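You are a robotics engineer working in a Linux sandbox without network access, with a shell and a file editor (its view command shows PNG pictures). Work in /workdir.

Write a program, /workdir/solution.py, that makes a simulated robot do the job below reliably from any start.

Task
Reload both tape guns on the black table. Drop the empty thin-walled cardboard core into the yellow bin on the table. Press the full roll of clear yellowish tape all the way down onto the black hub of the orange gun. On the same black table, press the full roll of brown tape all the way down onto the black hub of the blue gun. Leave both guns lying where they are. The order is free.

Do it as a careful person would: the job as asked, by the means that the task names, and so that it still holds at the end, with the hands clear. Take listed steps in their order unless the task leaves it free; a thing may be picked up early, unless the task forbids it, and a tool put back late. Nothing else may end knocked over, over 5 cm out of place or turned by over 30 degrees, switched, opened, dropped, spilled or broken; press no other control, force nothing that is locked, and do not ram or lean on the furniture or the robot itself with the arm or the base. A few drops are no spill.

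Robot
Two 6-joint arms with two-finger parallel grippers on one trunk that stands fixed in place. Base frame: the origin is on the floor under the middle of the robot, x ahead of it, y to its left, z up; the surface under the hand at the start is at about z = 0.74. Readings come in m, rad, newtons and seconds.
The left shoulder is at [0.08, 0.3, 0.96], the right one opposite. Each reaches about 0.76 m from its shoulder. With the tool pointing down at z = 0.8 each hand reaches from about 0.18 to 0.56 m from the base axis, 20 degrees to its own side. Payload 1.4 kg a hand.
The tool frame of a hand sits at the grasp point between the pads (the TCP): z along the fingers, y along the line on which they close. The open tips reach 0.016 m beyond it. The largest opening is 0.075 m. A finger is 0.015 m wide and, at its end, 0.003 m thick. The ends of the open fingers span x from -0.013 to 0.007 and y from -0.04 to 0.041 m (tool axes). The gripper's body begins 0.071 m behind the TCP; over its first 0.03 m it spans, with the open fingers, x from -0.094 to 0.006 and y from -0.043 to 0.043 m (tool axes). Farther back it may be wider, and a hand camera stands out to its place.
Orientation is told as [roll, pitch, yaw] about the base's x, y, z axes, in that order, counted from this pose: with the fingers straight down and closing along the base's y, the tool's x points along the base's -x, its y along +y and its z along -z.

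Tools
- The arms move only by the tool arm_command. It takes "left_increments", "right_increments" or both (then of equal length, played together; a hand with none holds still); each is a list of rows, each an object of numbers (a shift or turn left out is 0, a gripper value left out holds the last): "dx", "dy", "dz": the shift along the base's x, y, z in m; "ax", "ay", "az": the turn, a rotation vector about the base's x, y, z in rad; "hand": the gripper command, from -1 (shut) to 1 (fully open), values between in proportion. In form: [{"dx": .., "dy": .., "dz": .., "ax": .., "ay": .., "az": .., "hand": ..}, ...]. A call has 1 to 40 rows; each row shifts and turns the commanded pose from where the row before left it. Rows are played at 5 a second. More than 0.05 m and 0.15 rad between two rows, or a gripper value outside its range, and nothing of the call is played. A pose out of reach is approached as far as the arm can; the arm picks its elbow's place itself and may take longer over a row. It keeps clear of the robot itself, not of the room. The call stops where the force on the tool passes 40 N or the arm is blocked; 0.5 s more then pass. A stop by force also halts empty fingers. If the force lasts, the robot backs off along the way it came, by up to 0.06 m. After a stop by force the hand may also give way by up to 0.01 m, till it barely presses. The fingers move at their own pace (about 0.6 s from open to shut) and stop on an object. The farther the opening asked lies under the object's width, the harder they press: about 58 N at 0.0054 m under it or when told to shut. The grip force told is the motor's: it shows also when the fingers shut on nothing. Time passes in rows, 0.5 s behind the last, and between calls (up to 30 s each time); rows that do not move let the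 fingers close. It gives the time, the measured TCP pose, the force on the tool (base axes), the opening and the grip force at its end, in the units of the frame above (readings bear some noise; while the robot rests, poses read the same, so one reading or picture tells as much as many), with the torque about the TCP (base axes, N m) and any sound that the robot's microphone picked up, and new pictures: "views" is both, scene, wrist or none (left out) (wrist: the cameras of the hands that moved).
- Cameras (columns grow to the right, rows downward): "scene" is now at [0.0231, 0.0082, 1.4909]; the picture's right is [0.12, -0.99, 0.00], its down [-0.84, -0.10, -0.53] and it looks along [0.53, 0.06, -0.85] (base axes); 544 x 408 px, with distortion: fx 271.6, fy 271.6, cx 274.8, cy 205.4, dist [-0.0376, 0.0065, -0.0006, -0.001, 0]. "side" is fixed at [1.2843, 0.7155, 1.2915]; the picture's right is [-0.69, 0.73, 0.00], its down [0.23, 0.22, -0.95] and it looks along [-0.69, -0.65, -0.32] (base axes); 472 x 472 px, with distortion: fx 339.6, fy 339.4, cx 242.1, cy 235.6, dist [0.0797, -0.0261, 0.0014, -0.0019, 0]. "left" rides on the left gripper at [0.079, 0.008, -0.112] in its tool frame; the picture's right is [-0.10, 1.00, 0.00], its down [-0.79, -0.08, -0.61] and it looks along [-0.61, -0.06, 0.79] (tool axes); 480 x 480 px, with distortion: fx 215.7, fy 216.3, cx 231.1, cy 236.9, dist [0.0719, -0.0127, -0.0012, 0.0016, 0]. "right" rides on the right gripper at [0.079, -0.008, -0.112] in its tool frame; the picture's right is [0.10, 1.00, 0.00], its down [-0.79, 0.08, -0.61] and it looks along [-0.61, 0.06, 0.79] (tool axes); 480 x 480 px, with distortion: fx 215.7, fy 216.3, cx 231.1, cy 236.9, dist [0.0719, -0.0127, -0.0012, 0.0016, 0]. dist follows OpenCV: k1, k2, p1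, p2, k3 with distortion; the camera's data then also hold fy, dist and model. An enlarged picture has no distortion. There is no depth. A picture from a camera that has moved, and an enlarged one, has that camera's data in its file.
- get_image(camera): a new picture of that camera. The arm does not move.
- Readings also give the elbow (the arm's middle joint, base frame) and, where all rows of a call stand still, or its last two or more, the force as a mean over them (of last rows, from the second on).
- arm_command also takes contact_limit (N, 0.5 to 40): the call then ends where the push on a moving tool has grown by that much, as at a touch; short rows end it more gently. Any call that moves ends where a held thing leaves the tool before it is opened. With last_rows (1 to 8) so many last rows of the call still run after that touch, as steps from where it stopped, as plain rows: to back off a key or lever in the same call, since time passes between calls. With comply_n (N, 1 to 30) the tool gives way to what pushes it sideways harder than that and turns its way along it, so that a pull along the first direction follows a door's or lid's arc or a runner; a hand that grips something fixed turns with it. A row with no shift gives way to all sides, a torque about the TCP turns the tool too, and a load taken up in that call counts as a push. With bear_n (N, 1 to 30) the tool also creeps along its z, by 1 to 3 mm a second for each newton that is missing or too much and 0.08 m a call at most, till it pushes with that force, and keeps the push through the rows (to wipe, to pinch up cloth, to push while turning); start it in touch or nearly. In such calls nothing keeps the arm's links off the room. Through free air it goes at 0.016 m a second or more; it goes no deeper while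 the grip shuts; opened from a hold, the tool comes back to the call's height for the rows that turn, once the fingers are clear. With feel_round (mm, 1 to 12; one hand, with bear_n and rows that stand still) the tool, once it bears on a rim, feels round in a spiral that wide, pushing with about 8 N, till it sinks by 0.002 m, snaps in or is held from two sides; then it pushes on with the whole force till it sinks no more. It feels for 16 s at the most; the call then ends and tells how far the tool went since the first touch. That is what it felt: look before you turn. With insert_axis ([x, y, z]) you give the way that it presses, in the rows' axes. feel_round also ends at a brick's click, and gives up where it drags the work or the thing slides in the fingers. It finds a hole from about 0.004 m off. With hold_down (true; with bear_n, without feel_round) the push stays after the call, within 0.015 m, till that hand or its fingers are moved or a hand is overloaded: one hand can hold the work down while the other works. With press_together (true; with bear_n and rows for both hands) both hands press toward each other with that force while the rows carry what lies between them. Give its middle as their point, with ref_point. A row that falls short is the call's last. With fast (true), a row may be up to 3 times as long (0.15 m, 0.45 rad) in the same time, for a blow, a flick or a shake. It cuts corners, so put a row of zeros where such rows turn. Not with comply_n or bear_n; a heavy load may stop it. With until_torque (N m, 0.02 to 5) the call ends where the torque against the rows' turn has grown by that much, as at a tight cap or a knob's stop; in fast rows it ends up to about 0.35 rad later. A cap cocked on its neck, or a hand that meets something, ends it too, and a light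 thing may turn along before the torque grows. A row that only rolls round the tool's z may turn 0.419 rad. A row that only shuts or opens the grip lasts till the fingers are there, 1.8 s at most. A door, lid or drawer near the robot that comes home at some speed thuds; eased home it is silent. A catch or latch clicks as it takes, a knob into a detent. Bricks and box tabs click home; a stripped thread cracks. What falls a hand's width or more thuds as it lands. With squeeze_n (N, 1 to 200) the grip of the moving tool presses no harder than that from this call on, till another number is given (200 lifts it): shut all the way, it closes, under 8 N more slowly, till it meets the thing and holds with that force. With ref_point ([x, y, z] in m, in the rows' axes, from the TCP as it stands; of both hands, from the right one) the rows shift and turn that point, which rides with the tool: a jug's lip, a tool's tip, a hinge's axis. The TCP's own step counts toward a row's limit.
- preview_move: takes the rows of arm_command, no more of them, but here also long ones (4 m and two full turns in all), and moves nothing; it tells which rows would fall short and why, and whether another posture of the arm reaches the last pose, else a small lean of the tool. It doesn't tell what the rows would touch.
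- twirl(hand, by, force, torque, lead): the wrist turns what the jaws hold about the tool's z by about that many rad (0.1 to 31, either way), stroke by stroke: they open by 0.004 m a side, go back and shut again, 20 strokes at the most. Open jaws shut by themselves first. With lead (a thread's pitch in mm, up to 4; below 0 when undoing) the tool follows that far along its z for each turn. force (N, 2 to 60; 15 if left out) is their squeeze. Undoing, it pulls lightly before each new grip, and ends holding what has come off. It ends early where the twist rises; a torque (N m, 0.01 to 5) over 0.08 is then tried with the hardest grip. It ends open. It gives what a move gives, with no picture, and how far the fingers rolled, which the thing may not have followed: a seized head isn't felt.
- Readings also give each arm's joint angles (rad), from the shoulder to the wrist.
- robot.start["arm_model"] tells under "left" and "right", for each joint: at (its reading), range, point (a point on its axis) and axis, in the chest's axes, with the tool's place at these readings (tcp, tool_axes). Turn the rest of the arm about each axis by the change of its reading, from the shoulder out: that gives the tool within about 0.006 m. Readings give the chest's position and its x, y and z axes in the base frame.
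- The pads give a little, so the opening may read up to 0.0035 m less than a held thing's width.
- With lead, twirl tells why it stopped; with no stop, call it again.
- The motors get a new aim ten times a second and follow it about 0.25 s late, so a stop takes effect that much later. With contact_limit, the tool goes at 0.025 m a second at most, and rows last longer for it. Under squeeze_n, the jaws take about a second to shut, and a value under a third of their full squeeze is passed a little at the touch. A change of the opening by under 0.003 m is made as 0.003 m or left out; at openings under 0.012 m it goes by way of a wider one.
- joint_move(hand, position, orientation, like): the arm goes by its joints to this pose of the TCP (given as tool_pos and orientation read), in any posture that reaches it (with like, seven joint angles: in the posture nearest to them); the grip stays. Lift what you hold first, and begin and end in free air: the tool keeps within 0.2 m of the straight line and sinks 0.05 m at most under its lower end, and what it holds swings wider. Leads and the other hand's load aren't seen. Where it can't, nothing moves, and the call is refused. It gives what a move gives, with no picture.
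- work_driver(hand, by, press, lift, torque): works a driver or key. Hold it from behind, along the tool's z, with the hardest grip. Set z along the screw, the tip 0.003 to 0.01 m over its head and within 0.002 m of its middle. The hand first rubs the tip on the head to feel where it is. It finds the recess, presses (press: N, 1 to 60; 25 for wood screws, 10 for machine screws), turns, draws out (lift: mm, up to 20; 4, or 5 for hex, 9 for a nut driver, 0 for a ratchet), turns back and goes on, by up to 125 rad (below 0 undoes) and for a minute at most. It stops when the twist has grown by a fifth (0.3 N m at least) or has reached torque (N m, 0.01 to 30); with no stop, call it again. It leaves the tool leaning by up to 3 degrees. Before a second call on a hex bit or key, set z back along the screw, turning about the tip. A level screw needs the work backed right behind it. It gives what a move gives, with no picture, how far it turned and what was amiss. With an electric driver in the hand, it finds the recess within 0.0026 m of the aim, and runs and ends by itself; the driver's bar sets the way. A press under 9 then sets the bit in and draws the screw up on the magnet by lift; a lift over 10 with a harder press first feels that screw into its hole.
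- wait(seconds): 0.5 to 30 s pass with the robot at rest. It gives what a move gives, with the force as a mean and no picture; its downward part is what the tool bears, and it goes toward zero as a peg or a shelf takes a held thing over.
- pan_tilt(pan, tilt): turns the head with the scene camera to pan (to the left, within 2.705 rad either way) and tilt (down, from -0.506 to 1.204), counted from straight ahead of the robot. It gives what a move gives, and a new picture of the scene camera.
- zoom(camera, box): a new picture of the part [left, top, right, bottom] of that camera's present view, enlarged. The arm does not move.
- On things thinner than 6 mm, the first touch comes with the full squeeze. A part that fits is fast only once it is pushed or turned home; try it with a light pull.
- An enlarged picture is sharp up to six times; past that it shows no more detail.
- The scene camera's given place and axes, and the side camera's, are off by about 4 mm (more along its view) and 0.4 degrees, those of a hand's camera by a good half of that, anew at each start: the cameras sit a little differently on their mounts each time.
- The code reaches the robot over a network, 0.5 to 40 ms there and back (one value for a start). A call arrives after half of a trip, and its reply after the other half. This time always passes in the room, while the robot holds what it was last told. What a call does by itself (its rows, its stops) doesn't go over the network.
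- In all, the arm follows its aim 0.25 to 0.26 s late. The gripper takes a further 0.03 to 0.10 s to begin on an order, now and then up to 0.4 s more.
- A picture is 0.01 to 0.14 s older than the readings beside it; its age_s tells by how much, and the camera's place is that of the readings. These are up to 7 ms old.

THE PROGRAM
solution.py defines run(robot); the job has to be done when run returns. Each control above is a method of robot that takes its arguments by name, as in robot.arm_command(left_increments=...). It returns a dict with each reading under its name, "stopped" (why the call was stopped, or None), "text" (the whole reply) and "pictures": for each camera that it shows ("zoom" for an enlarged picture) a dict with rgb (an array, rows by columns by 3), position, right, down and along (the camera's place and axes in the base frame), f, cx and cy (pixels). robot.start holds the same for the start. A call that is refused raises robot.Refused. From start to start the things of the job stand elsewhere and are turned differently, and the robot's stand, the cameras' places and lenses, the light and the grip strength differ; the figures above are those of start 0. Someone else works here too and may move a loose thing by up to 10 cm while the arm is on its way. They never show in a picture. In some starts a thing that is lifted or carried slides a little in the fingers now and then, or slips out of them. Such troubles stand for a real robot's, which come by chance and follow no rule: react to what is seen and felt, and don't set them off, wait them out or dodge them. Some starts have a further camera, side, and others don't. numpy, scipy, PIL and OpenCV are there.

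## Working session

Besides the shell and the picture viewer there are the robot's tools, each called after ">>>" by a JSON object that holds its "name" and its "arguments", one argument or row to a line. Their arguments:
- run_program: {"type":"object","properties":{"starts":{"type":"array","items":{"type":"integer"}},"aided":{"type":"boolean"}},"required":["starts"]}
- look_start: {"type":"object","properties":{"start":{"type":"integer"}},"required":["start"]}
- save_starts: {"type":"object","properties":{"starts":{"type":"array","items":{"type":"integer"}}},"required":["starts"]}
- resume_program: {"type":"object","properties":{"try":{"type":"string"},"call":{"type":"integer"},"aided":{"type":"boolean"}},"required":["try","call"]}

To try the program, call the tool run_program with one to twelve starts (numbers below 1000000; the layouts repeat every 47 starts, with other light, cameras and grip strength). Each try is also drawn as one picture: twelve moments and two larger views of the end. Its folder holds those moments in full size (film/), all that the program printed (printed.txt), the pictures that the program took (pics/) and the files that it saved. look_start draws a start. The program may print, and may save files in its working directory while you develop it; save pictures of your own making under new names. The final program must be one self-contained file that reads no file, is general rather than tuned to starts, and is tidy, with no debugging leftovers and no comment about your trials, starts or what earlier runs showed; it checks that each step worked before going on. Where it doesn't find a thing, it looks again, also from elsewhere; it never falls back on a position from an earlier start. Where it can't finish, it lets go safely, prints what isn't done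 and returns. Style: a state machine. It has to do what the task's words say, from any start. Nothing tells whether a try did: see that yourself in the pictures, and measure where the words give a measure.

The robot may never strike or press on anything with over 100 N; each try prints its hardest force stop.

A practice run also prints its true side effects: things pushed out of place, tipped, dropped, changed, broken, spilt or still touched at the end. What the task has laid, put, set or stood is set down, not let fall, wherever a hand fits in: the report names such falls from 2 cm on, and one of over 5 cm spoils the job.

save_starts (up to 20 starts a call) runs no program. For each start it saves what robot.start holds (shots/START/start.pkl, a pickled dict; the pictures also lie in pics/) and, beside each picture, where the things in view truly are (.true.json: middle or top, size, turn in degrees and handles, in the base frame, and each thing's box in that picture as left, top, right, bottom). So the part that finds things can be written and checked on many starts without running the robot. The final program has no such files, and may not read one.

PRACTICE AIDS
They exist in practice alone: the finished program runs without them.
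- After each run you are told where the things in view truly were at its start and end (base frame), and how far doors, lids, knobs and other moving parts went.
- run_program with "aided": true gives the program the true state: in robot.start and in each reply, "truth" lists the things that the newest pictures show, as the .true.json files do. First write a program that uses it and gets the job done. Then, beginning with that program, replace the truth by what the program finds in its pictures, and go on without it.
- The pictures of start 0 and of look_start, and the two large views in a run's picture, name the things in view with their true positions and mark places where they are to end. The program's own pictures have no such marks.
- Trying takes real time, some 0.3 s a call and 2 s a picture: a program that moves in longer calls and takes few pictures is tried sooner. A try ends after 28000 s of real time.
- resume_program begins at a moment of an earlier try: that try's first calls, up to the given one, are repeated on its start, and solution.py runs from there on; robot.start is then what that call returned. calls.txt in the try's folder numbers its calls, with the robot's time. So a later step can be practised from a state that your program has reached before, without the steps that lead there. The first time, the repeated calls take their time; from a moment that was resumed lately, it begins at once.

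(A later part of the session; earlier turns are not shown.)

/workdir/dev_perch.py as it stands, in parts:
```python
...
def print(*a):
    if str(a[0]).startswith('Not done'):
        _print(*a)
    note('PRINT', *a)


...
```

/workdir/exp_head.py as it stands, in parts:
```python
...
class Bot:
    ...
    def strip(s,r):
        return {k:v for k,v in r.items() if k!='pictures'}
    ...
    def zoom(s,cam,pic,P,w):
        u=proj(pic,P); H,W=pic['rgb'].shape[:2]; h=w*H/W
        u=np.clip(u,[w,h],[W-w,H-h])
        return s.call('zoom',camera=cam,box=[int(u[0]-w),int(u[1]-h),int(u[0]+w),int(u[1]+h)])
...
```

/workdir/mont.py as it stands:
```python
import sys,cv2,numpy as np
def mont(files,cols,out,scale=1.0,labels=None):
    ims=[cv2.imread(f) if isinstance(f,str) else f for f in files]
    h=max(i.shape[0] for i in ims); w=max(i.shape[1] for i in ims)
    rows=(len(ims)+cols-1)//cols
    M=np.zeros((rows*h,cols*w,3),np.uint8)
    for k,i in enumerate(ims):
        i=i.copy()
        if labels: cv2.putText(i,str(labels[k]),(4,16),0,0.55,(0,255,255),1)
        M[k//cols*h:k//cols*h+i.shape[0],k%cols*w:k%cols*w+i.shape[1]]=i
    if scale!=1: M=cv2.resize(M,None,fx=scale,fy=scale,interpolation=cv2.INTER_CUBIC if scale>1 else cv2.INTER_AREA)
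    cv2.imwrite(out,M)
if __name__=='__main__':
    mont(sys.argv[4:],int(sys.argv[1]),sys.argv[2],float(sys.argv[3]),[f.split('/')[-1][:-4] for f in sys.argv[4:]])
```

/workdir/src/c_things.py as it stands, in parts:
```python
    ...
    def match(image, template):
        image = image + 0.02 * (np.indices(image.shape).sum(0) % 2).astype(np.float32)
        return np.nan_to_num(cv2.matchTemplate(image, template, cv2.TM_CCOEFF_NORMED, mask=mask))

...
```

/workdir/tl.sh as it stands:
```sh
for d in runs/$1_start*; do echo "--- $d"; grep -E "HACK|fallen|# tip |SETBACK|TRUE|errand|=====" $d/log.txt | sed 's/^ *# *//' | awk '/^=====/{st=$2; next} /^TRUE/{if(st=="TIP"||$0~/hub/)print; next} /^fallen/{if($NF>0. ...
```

>>> {"name": "run_program", "arguments": {
  "starts": [13,2,6,20,33,41],
  "aided": true
}}

```text
start 13: the program ran to its end; ended at 498 s after 463 calls; force stops 0; side effects: none; picture: runs/032_start13/film.png
truly, at the start (base frame, m): empty tape core middle [0.346, -0.118, 0.776], turned -82.0 degrees; parts bin middle [0.812, -0.329, 0.802], turned -129.0 degrees; clear tape roll middle [0.548, -0.307, 0.776], turned -81.0 degrees; orange tape gun hub top [0.497, -0.028, 0.746], turned -90.0 degrees; brown tape stock roll middle [0.339, 0.322, 0.776], turned -165.0 degrees; blue tape gun hub top [0.56, 0.22, 0.747], turned -90.0 degrees; blue gun brake knob middle [0.56, 0.22, 0.823], turned to 0.0 degrees (shut 0.0, open 180.0); blue gun hub middle [0.56, 0.22, 0.777], turned to -0.1 degrees (shut 0.0, open 360.0); orange gun wiper middle [0.496, -0.146, 0.782], turned to 0.0 degrees (shut -20.0, open 50.0); blue gun hub spring middle [0.578, 0.251, 0.778], slid to -0.0 (shut 0.0, open 0.004); orange gun roller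 middle [0.561, -0.126, 0.782], turned to -0.0 degrees (shut 0.0, open 360.0); blue gun wiper middle [0.559, 0.102, 0.782], turned to -0.0 degrees (shut -20.0, open 50.0); orange gun tape guide middle [0.588, -0.108, 0.786], turned to -0.2 degrees (shut 0.0, open 38.0); orange gun brake knob middle [0.497, -0.028, 0.823], turned to 0.0 degrees (shut 0.0, open 180.0); blue gun roller middle [0.624, 0.122, 0.782], turned to 1.9 degrees (shut 0.0, open 360.0); blue tape gun middle [0.65, 0.182, 0.782], turned -90.0 degrees
truly, at the end (base frame, m): empty tape core middle [0.79, -0.305, 0.78], turned -123.0 degrees; parts bin middle [0.812, -0.329, 0.802], turned -129.0 degrees; clear tape roll middle [0.496, -0.04, 0.782], turned -167.0 degrees; orange tape gun hub top [0.495, -0.041, 0.746], turned -85.0 degrees; brown tape stock roll middle [0.574, 0.216, 0.782], turned -155.0 degrees; blue tape gun hub top [0.573, 0.216, 0.746], turned -89.0 degrees
truly, parts that move: blue gun brake knob turns from 0 (shut) to 180 (open) degrees: 0 at the start, 0 to 0 on the way, 0 at the end; blue gun hub turns from 0 (shut) to 360 (open) degrees: -0.1 at the start, -24.4 to 5.6 on the way, -22.4 at the end; orange gun wiper turns from -20 (shut) to 50 (open) degrees: 0 at the start, -0.1 to 0 on the way, 0 at the end; blue gun hub spring slides from 0 (shut) to 4 (open) mm: -0 at the start, -0 to 4 on the way, 1.3 at the end; orange gun roller turns from 0 (shut) to 360 (open) degrees: -0 at the start, -0 to -0 on the way, -0 at the end; blue gun wiper turns from -20 (shut) to 50 (open) degrees: -0 at the start, -0.2 to 3.2 on the way, -0 at the end; orange gun tape guide turns from 0 (shut) to 38 (open) degrees: -0.2 at the start, -0.2 to -0.2 on the way, -0.2 at the end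; orange gun brake knob turns from 0 (shut) to 180 (open) degrees: 0 at the start, 0 to 0 on the way, 0 at the end

start 2: the program ran to its end; ended at 256 s after 230 calls; force stops 0; side effects: none; picture: runs/032_start2/film.png
truly, at the start (base frame, m): empty tape core middle [0.285, -0.122, 0.776], turned -115.0 degrees; parts bin middle [0.804, -0.381, 0.802], turned 108.0 degrees; clear tape roll middle [0.541, -0.312, 0.776], turned -131.0 degrees; orange tape gun hub top [0.447, -0.078, 0.746], turned -90.0 degrees; brown tape stock roll middle [0.391, 0.465, 0.776], turned 111.0 degrees; blue tape gun hub top [0.51, 0.17, 0.747], turned -90.0 degrees; orange gun wiper middle [0.446, -0.196, 0.782], turned to 0.0 degrees (shut -20.0, open 50.0); first clear tape length middle [0.512, -0.362, 0.776], turned to -0.0 degrees (shut 0.0, open 140.0); blue gun brake knob middle [0.51, 0.17, 0.823], turned to 0.0 degrees (shut 0.0, open 180.0); orange gun roller middle [0.511, -0.176, 0.782], turned to -0.0 degrees (shut 0.0, open 360.0); blue gun hub spring middle [0.528, 0.201, 0.778], slid to -0.0 (shut 0.0, open 0.004); blue gun hub middle [0.51, 0.17, 0.777], turned to -0.1 degrees (shut 0.0, open 360.0); orange gun tape guide middle [0.538, -0.158, 0.786], turned to -0.2 degrees (shut 0.0, open 38.0); orange gun brake knob middle [0.447, -0.078, 0.823], turned to 0.0 degrees (shut 0.0, open 180.0); orange gun hub middle [0.447, -0.079, 0.777], turned to -0.0 degrees (shut 0.0, open 360.0); orange gun hub spring middle [0.465, -0.047, 0.778], slid to -0.0 (shut 0.0, open 0.004)
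truly, at the end (base frame, m): empty tape core middle [0.822, -0.393, 0.78], turned -142.0 degrees; parts bin middle [0.804, -0.381, 0.802], turned 108.0 degrees; clear tape roll middle [0.456, -0.07, 0.782], turned -88.0 degrees; orange tape gun hub top [0.456, -0.071, 0.746], turned -94.0 degrees; brown tape stock roll middle [0.474, 0.226, 0.801], turned 45.0 degrees; blue tape gun hub top [0.514, 0.157, 0.746], turned -85.0 degrees
truly, parts that move: orange gun wiper turns from -20 (shut) to 50 (open) degrees: 0 at the start, 0 to 0 on the way, 0 at the end; first clear tape length turns from 0 (shut) to 140 (open) degrees: -0 at the start, -0.1 to -0 on the way, 0 at the end; blue gun brake knob turns from 0 (shut) to 180 (open) degrees: 0 at the start, 0 to 0.9 on the way, 0.9 at the end; orange gun roller turns from 0 (shut) to 360 (open) degrees: -0 at the start, -0 to -0 on the way, -0 at the end; blue gun hub spring slides from 0 (shut) to 4 (open) mm: -0 at the start, -0 to -0 on the way, -0 at the end; blue gun hub turns from 0 (shut) to 360 (open) degrees: -0.1 at the start, -6 to -0.1 on the way, -6 at the end; orange gun tape guide turns from 0 (shut) to 38 (open) degrees: -0.2 at the start, -0.2 to -0.2 on the way, -0.2 at the end; orange gun brake knob turns from 0 (shut) to 180 (open) degrees: 0 at the start, 0 to 0 on the way, 0 at the end
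Not done: the brown roll is not pressed home on the blue gun.

start 6: the program ran to its end; ended at 416 s after 378 calls; force stops 0; side effects: none; picture: runs/032_start6/film.png
truly, at the start (base frame, m): empty tape core middle [0.368, -0.288, 0.776], turned -113.0 degrees; parts bin middle [0.769, -0.384, 0.802], turned 102.0 degrees; clear tape roll middle [0.524, -0.491, 0.776], turned 168.0 degrees; orange tape gun hub top [0.497, -0.128, 0.746], turned -90.0 degrees; brown tape stock roll middle [0.338, 0.238, 0.776], turned -115.0 degrees; blue tape gun hub top [0.56, 0.12, 0.747], turned -90.0 degrees; orange gun wiper middle [0.496, -0.246, 0.782], turned to 0.0 degrees (shut -20.0, open 50.0); orange gun roller middle [0.561, -0.226, 0.782], turned to -0.0 degrees (shut 0.0, open 360.0); orange gun brake knob middle [0.497, -0.128, 0.823], turned to 0.0 degrees (shut 0.0, open 180.0); orange gun hub middle [0.497, -0.129, 0.777], turned to -0.0 degrees (shut 0.0, open 360.0); first clear tape length middle [0.467, -0.489, 0.776], turned to -0.0 degrees (shut 0.0, open 140.0); orange gun tape guide middle [0.588, -0.208, 0.786], turned to -0.2 degrees (shut 0.0, open 38.0); second clear tape length middle [0.47, -0.511, 0.776], turned to -0.0 degrees (shut 0.0, open 140.0); blue gun brake knob middle [0.56, 0.12, 0.823], turned to 0.0 degrees (shut 0.0, open 180.0); orange gun hub spring middle [0.515, -0.097, 0.778], slid to -0.0 (shut 0.0, open 0.004); blue gun hub spring middle [0.578, 0.151, 0.778], slid to -0.0 (shut 0.0, open 0.004)
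truly, at the end (base frame, m): empty tape core middle [0.768, -0.382, 0.78], turned -154.0 degrees; parts bin middle [0.769, -0.384, 0.802], turned 102.0 degrees; clear tape roll middle [0.5, -0.117, 0.782], turned -170.0 degrees; orange tape gun hub top [0.5, -0.117, 0.746], turned -94.0 degrees; brown tape stock roll middle [0.56, 0.104, 0.782], turned 108.0 degrees
truly, parts that move: orange gun wiper turns from -20 (shut) to 50 (open) degrees: 0 at the start, 0 to 0.1 on the way, -0 at the end; orange gun roller turns from 0 (shut) to 360 (open) degrees: -0 at the start, -0 to -0 on the way, -0 at the end; orange gun brake knob turns from 0 (shut) to 180 (open) degrees: 0 at the start, 0 to 0 on the way, 0 at the end; orange gun hub turns from 0 (shut) to 360 (open) degrees: -0 at the start, -7.8 to -0 on the way, -7.8 at the end; first clear tape length turns from 0 (shut) to 140 (open) degrees: -0 at the start, -0.1 to -0 on the way, -0 at the end; orange gun tape guide turns from 0 (shut) to 38 (open) degrees: -0.2 at the start, -0.2 to -0.2 on the way, -0.2 at the end; second clear tape length turns from 0 (shut) to 140 (open) degrees: -0 at the start, -0.1 to -0 on the way, 0 at the end; blue gun brake knob turns from 0 (shut) to 180 (open) degrees: 0 at the start, 0 to 0 on the way, 0 at the end

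start 20: the program ran to its end; ended at 226 s after 269 calls; force stops 0; side effects: none; picture: runs/032_start20/film.png
truly, at the start (base frame, m): empty tape core middle [0.306, -0.005, 0.776], turned 52.0 degrees; parts bin middle [0.81, -0.284, 0.802], turned -87.0 degrees; clear tape roll middle [0.471, -0.35, 0.776], turned 17.0 degrees; orange tape gun hub top [0.447, 0.022, 0.746], turned -90.0 degrees; brown tape stock roll middle [0.362, 0.339, 0.776], turned 9.0 degrees; blue tape gun hub top [0.51, 0.27, 0.747], turned -90.0 degrees; seventh clear tape length middle [0.418, -0.327, 0.776], turned to 0.0 degrees (shut 0.0, open 140.0); sixth clear tape length middle [0.43, -0.31, 0.776], turned to 0.0 degrees (shut 0.0, open 140.0); eighth clear tape length middle [0.414, -0.348, 0.776], turned to 0.0 degrees (shut 0.0, open 140.0); fifth clear tape length middle [0.448, -0.297, 0.776], turned to -0.0 degrees (shut 0.0, open 140.0); clear tape end middle [0.417, -0.369, 0.776], turned to 0.0 degrees (shut 0.0, open 140.0); blue gun brake knob middle [0.51, 0.27, 0.823], turned to 0.0 degrees (shut 0.0, open 180.0); blue gun hub middle [0.51, 0.27, 0.777], turned to -0.1 degrees (shut 0.0, open 360.0); blue gun hub spring middle [0.528, 0.301, 0.778], slid to -0.0 (shut 0.0, open 0.004); blue gun wiper middle [0.509, 0.152, 0.782], turned to -0.0 degrees (shut -20.0, open 50.0); orange gun wiper middle [0.446, -0.096, 0.782], turned to 0.0 degrees (shut -20.0, open 50.0)
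truly, at the end (base frame, m): empty tape core middle [0.84, -0.299, 0.78], turned 36.0 degrees; parts bin middle [0.81, -0.284, 0.802], turned -87.0 degrees; clear tape roll middle [0.417, -0.003, 0.82], turned 3.0 degrees; orange tape gun hub top [0.447, 0.024, 0.746], turned -91.0 degrees; brown tape stock roll middle [0.508, 0.272, 0.782], turned -9.0 degrees; blue tape gun hub top [0.508, 0.271, 0.746], turned -90.0 degrees
truly, parts that move: seventh clear tape length turns from 0 (shut) to 140 (open) degrees: 0 at the start, 0 to 0 on the way, 0 at the end; sixth clear tape length turns from 0 (shut) to 140 (open) degrees: 0 at the start, 0 to 0 on the way, 0 at the end; eighth clear tape length turns from 0 (shut) to 140 (open) degrees: 0 at the start, 0 to 0 on the way, 0 at the end; fifth clear tape length turns from 0 (shut) to 140 (open) degrees: -0 at the start, -0 to -0 on the way, -0 at the end; clear tape end turns from 0 (shut) to 140 (open) degrees: 0 at the start, 0 to 0 on the way, 0 at the end; blue gun brake knob turns from 0 (shut) to 180 (open) degrees: 0 at the start, 0 to 0 on the way, 0 at the end; blue gun hub turns from 0 (shut) to 360 (open) degrees: -0.1 at the start, -0.1 to 7.7 on the way, 7.3 at the end; blue gun hub spring slides from 0 (shut) to 4 (open) mm: -0 at the start, -0 to 1.3 on the way, 1.3 at the end
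Not done: the clear roll is not pressed home on the orange gun.

start 33: the program ran to its end; ended at 345 s after 667 calls; force stops 0; side effects: none; picture: runs/032_start33/film.png
truly, at the start (base frame, m): empty tape core middle [0.249, -0.126, 0.776], turned -26.0 degrees; parts bin middle [0.747, -0.319, 0.802], turned -84.0 degrees; clear tape roll middle [0.516, -0.274, 0.776], turned -174.0 degrees; orange tape gun hub top [0.497, -0.078, 0.746], turned -90.0 degrees; brown tape stock roll middle [0.523, 0.291, 0.776], turned 172.0 degrees; blue tape gun hub top [0.56, 0.17, 0.747], turned -90.0 degrees; first clear tape length middle [0.461, -0.291, 0.776], turned to -0.0 degrees (shut 0.0, open 140.0); second clear tape length middle [0.471, -0.31, 0.776], turned to -0.0 degrees (shut 0.0, open 140.0); third clear tape length middle [0.487, -0.324, 0.776], turned to 0.0 degrees (shut 0.0, open 140.0); fourth clear tape length middle [0.507, -0.331, 0.776], turned to 0.0 degrees (shut 0.0, open 140.0); fifth clear tape length middle [0.529, -0.33, 0.776], turned to -0.0 degrees (shut 0.0, open 140.0); orange gun wiper middle [0.496, -0.196, 0.782], turned to 0.0 degrees (shut -20.0, open 50.0); sixth clear tape length middle [0.548, -0.321, 0.776], turned to 0.0 degrees (shut 0.0, open 140.0); blue gun brake knob middle [0.56, 0.17, 0.823], turned to 0.0 degrees (shut 0.0, open 180.0); orange gun roller middle [0.561, -0.176, 0.782], turned to -0.0 degrees (shut 0.0, open 360.0); blue gun hub middle [0.56, 0.17, 0.777], turned to -0.1 degrees (shut 0.0, open 360.0)
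truly, at the end (base frame, m): empty tape core middle [0.765, -0.323, 0.78], turned -98.0 degrees; parts bin middle [0.747, -0.319, 0.802], turned -84.0 degrees; clear tape roll middle [0.516, -0.082, 0.83], turned 177.0 degrees; orange tape gun hub top [0.497, -0.075, 0.746], turned -91.0 degrees; brown tape stock roll middle [0.581, 0.155, 0.827], turned -176.0 degrees; blue tape gun hub top [0.559, 0.169, 0.746], turned -90.0 degrees
truly, parts that move: first clear tape length turns from 0 (shut) to 140 (open) degrees: -0 at the start, -0.1 to -0 on the way, -0 at the end; second clear tape length turns from 0 (shut) to 140 (open) degrees: -0 at the start, -0.1 to -0 on the way, -0 at the end; third clear tape length turns from 0 (shut) to 140 (open) degrees: 0 at the start, -0.1 to 0 on the way, -0 at the end; fourth clear tape length turns from 0 (shut) to 140 (open) degrees: 0 at the start, 0 to 0 on the way, -0 at the end; fifth clear tape length turns from 0 (shut) to 140 (open) degrees: -0 at the start, -0 to -0 on the way, -0 at the end; orange gun wiper turns from -20 (shut) to 50 (open) degrees: 0 at the start, 0 to 0 on the way, -0 at the end; sixth clear tape length turns from 0 (shut) to 140 (open) degrees: 0 at the start, 0 to 0 on the way, -0 at the end; blue gun brake knob turns from 0 (shut) to 180 (open) degrees: 0 at the start, 0 to 0 on the way, 0 at the end
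Not done: the clear roll is not pressed home on the orange gun.
Not done: the brown roll is not pressed home on the blue gun.

start 41: the program ran to its end; ended at 489 s after 568 calls; force stops 0; side effects: none; picture: runs/032_start41/film.png
truly, at the start (base frame, m): empty tape core middle [0.271, -0.105, 0.776], turned -107.0 degrees; parts bin middle [0.822, -0.262, 0.802], turned 5.0 degrees; clear tape roll middle [0.548, -0.199, 0.776], turned -53.0 degrees; orange tape gun hub top [0.447, 0.022, 0.746], turned -90.0 degrees; brown tape stock roll middle [0.326, 0.554, 0.776], turned -19.0 degrees; blue tape gun hub top [0.51, 0.27, 0.747], turned -90.0 degrees; blue gun brake knob middle [0.51, 0.27, 0.823], turned to 0.0 degrees (shut 0.0, open 180.0); blue gun hub middle [0.51, 0.27, 0.777], turned to -0.1 degrees (shut 0.0, open 360.0); blue gun hub spring middle [0.528, 0.301, 0.778], slid to -0.0 (shut 0.0, open 0.004); blue gun wiper middle [0.509, 0.152, 0.782], turned to -0.0 degrees (shut -20.0, open 50.0); orange gun wiper middle [0.446, -0.096, 0.782], turned to 0.0 degrees (shut -20.0, open 50.0); blue gun roller middle [0.574, 0.172, 0.782], turned to 1.9 degrees (shut 0.0, open 360.0); blue gun tape guide middle [0.601, 0.19, 0.786], turned to -0.2 degrees (shut 0.0, open 38.0); blue tape gun middle [0.6, 0.232, 0.782], turned -90.0 degrees; orange gun roller middle [0.511, -0.076, 0.782], turned to -0.0 degrees (shut 0.0, open 360.0); orange gun hub spring middle [0.465, 0.053, 0.778], slid to -0.0 (shut 0.0, open 0.004)
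truly, at the end (base frame, m): empty tape core middle [0.813, -0.305, 0.787], turned -134.0 degrees; parts bin middle [0.822, -0.262, 0.802], turned 5.0 degrees; clear tape roll middle [0.442, 0.009, 0.782], turned 114.0 degrees; brown tape stock roll middle [0.483, 0.274, 0.801], turned -57.0 degrees; blue tape gun hub top [0.545, 0.315, 0.746], turned -108.0 degrees
truly, parts that move: blue gun brake knob turns from 0 (shut) to 180 (open) degrees: 0 at the start, 0 to 0 on the way, 0 at the end; blue gun hub turns from 0 (shut) to 360 (open) degrees: -0.1 at the start, -5.3 to -0 on the way, -5.3 at the end; blue gun hub spring slides from 0 (shut) to 4 (open) mm: -0 at the start, -0 to -0 on the way, -0 at the end; blue gun wiper turns from -20 (shut) to 50 (open) degrees: -0 at the start, -0.1 to 0.1 on the way, -0.1 at the end; orange gun wiper turns from -20 (shut) to 50 (open) degrees: 0 at the start, 0 to 0.1 on the way, 0.1 at the end; blue gun roller turns from 0 (shut) to 360 (open) degrees: 1.9 at the start, 1.7 to 1.9 on the way, 1.7 at the end; blue gun tape guide turns from 0 (shut) to 38 (open) degrees: -0.2 at the start, -0.2 to -0.2 on the way, -0.2 at the end; orange gun roller turns from 0 (shut) to 360 (open) degrees: -0 at the start, -0 to -0 on the way, -0 at the end
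Not done: the brown roll is not pressed home on the blue gun.
```

```bash
cd /workdir && sh tl.sh 032 | grep -v "^TRUE\|errand core" | head -90
```

```text
--- runs/032_start13
errand clear right pitch 25 side 1 yaw -10 cost 1.1 hub None
HACK drop clear [-0.8 12.6 30.3]
fallen clear [485.  70. 800.] [490.6  65.3 795.8] 89.744 1.507
errand clear left pitch 55 side -1 yaw 80 cost 3.841 table [0.4 0.1 0.8]
errand clear left pitch 30 side -1 yaw -20 cost 0.779 hub None
errand brown left pitch 25 side -1 yaw -10 cost 0.397 hub None
SETBACK the left arm stopped: stopped in row 11 (left hand): the held thing left the tool; the commanded pose is now the measured one
errand brown left pitch 25 side -1 yaw 20 cost 0.258 hub None
HACK drop brown [-11.5 -11.3  26.5]
fallen brown [573.6 232.4 829.3] [555.  218.8 836.4] 21.861 1.192
SETBACK the blue gun's hub isn't where it was
--- runs/032_start2
errand clear right pitch 25 side 1 yaw -10 cost 0.432 hub None
HACK drop clear [-17.1  -3.   34.6]
errand clear right pitch 25 side 1 yaw 60 cost 0.539 hub None
errand brown left pitch 25 side -1 yaw 30 cost 0.19 hub None
SETBACK the brown tube isn't where it was
errand brown left pitch 25 side -1 yaw 40 cost 0.199 hub None
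HACK drop brown [ 0.5 10.7 31.4]
fallen brown [516.  172.5 829.3] [482.  227.5 798.4] 85.163 1.371
--- runs/032_start20
errand clear right pitch 25 side 1 yaw -10 cost 0.951 hub None
HACK drop clear [-14.9  -5.4  12.6]
errand brown left pitch 25 side -1 yaw 20 cost 0.188 hub None
HACK drop brown [ 0.3 -8.  23.1]
--- runs/032_start33
errand clear right pitch 25 side 1 yaw 0 cost 0.432 hub None
HACK drop clear [ 9.6  0.1 23.9]
fallen clear [500.  -79.  829.3] [518.1 -83.  829.7] 28.942 1.68
SETBACK the orange gun's hub isn't where it was
fallen clear [502.7 -77.2 829.3] [518.3 -83.  829.4] 29.077 1.684
SETBACK the orange gun's hub isn't where it was
fallen clear [502.9 -77.2 829.3] [518.3 -82.9 829.6] 28.96 1.681
SETBACK the orange gun's hub isn't where it was
fallen clear [503.1 -77.1 829.3] [518.5 -83.  829.3] 28.967 1.685
SETBACK the orange gun's hub isn't where it was
fallen clear [502.6 -77.1 829.3] [518.  -82.9 829.9] 28.938 1.679
SETBACK the orange gun's hub isn't where it was
fallen clear [502.8 -77.2 829.3] [518.5 -83.  829.2] 28.862 1.678
SETBACK the orange gun's hub isn't where it was
fallen clear [502.6 -77.1 829.3] [518.5 -83.  829.3] 28.927 1.686
SETBACK the orange gun's hub isn't where it was
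fallen clear [502.7 -77.2 829.3] [518.3 -83.1 829.5] 28.909 1.681
errand brown left pitch 25 side -1 yaw 10 cost 0.457 hub None
HACK drop brown [15.3 -7.6 27.2]
fallen clear [502.7 -77.2 829.3] [517.9 -83.  829.9] 28.921 1.682
fallen brown [564.5 169.5 829.3] [587.  154.1 825.8] 34.331 1.669
--- runs/032_start41
SETBACK the core tube isn't where it was
errand clear right pitch 25 side 1 yaw 0 cost 1.084 hub None
HACK drop clear [-3.6 12.9 23. ]
fallen clear [385. 180. 800.] [390.2 194.2 799.5] 89.559 1.567
errand clear right pitch 55 side -1 yaw -26 cost 8.231 hub None
SETBACK the right arm stopped: stopped in row 5 (right hand): the held thing left the tool; the commanded pose is now the measured one
errand clear left pitch 25 side -1 yaw -10 cost 0.216 hub None
errand brown left pitch 25 side -1 yaw 50 cost 0.198 hub None
SETBACK the left arm stopped: stopped in row 5 (left hand): the held thing left the tool; the commanded pose is now the measured one
errand brown left pitch 20 side -1 yaw 40 cost 0.299 hub None
HACK drop brown [-17.6   3.6  32.8]
fallen brown [540.  311.5 829.3] [488.1 274.9 795.3] 84.908 1.591
errand brown left pitch 45 side 1 yaw -137 cost 4.541 hub None
SETBACK no free way for the left arm
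fallen brown [547.5 315.  829.3] [486.5 273.8 798. ] 84.529 1.601
errand brown left pitch 45 side 1 yaw -136 cost 4.505 hub None
SETBACK no free way for the left arm
fallen brown [547.  315.  829.3] [488.3 275.  795.3] 84.54 1.622
errand brown left pitch 50 side 1 yaw -137 cost 4.384 hub None
SETBACK no free way for the left arm
fallen brown [547.5 315.  829.3] [482.8 270.9 804.4] 83.103 1.566
errand brown left pitch 45 side 1 yaw -135 cost 4.501 hub None
SETBACK no free way for the left arm
fallen brown [547.  315.  829.3] [488.2 275.2 794.8] 84.892 1.622
errand brown left pitch 45 side 1 yaw -137 cost 4.522 hub None
SETBACK no free way for the left arm
fallen brown [547.  314.5 829.3] [491.2 276.7 791.4] 88.771 1.464
errand brown left pitch 50 side -1 yaw -147 cost 3.014 hub None
SETBACK no free way for the left arm
fallen brown [547.  314.5 829.3] [488.7 275.5 794.2] 84.933 1.612
--- runs/032_start6
SETBACK the core tube isn't where it was
errand clear right pitch 25 side 1 yaw -30 cost 0.416 hub None
HACK drop clear [-8.8 -5.5 16.5]
fallen clear [ 492.5 -130.5  829.3] [ 474.1 -151.9  820.9] 53.21 1.643
errand clear right pitch 25 side -1 yaw 32 cost 0.65 table [0.4 0.  0.8]
errand clear right pitch 25 side 1 yaw 30 cost 0.501 hub None
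errand brown left pitch 30 side -1 yaw -20 cost 0.632 hub None
SETBACK the left arm stopped: stopped in row 7 (left hand): the held thing left the tool; the commanded pose is now the measured one
errand brown left pitch 30 side -1 yaw 10 cost 0.55 hub None
HACK drop brown [-14.2   8.4  23. ]
```

```bash
cd /workdir && grep -E "fallen|world|TRUE clear" runs/032_start20/log.txt | sed 's/^ *# *//' | awk '/^fallen/{f=1} f' | cut -c1-260 | head -9;  grep -E "TRUE clear" runs/032_start20/log.txt | tail -1; python3 - <<'E'
import glob,cv2,re
from mont import mont
fs=[]
for r,pat in (('032_start20','fallen clear'),('032_start33','fallen clear'),('032_start33','fallen brown'),('032_start2','fallen brown')):
    L=[l.strip()[2:].strip() for l in open(f'runs/{r}/log.txt')]
    z=sorted(glob.glob(f'runs/{r}/pics/*zoom.png')); n=sum(bool(re.match(r'\d+ zoom',l)) for l in L); z=z[len(z)-n:]; i=-1
    for l in L:
        i+=bool(re.match(r'\d+ zoom',l))
        if l.startswith(pat): fs.append(z[i]); print(z[i],l); break
mont(fs,2,'v/odd5.png',0.7,[f[5:] for f in fs])
E
```

```text
      #    TRUE clear [0.417, -0.003, 0.82] t55 yNone | Ohub [0.447, 0.024, 0.746] tNone y-91.0
runs/032_start33/pics/144_zoom.png fallen clear [500.  -79.  829.3] [518.1 -83.  829.7] 28.942 1.68
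runs/032_start33/pics/681_zoom.png fallen brown [564.5 169.5 829.3] [587.  154.1 825.8] 34.331 1.669
runs/032_start2/pics/254_zoom.png fallen brown [516.  172.5 829.3] [482.  227.5 798.4] 85.163 1.371
```

View /workdir/v/odd5.png

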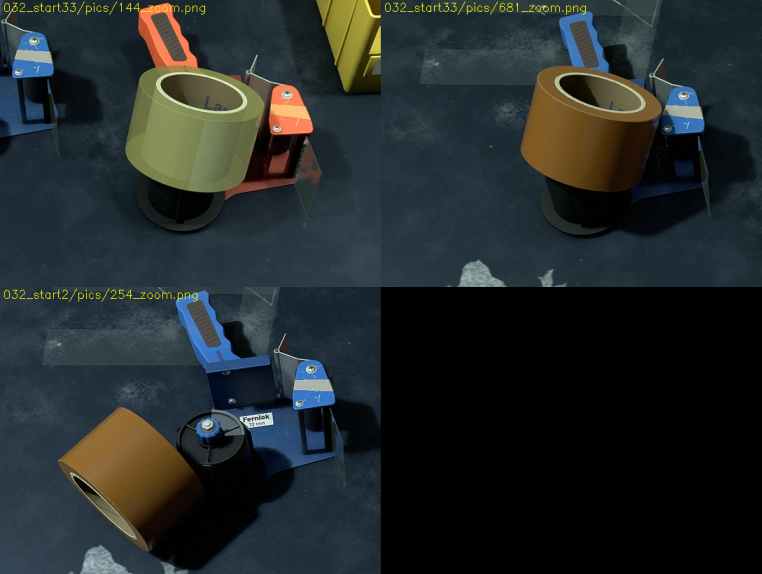

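```bash
cd /workdir && ls && wc -l src/*.py && cat build.py
```

```text
build.py
cal.py
camerr.pkl
d_.py
dev.py
dev_lay.py
dev_perch.py
dev_resume.py
dev_spill.py
dev_tail.py
ed.py
exp_head.py
fin.py
hand_best.pkl
jerr.py
kin.py
lg.sh
mont.py
pics
runs
shots
sl.sh
solution.py
solution_v6.py.bak
src
src_v2
src_v3
src_v4
src_v5
src_v6
src_v7
src_v8
start0
summ.py
t_bin.py
t_cost.py
t_fall.py
t_far.py
t_geo.py
t_hand.py
t_held.py
t_lag.py
t_lying.py
t_plan.py
t_plate.py
t_push.py
t_rad.py
t_rim.py
t_roll.py
t_roll2.py
t_sag.py
t_scale.py
t_see.py
t_show.py
t_things.py
t_told.py
t_yaw.py
tab.py
tl.sh
v
  126 src/a_base.py
  192 src/b_vision.py
  203 src/c_things.py
  273 src/d_arm.py
  199 src/e_world.py
  274 src/f_plan.py
  356 src/g_job.py
 1623 total
import glob,sys,re
parts=[open(f).read().strip('\n') for f in sorted(glob.glob('/workdir/src/[a-y]_*.py'))]
s='\n\n\n'.join(parts)+'\n'
if len(sys.argv)>1: s+=open(sys.argv[1]).read()
else: s=''.join(l for l in s.splitlines(True) if not re.match(r'\s*note\(',l))
open('/workdir/solution.py','w').write(s)
```

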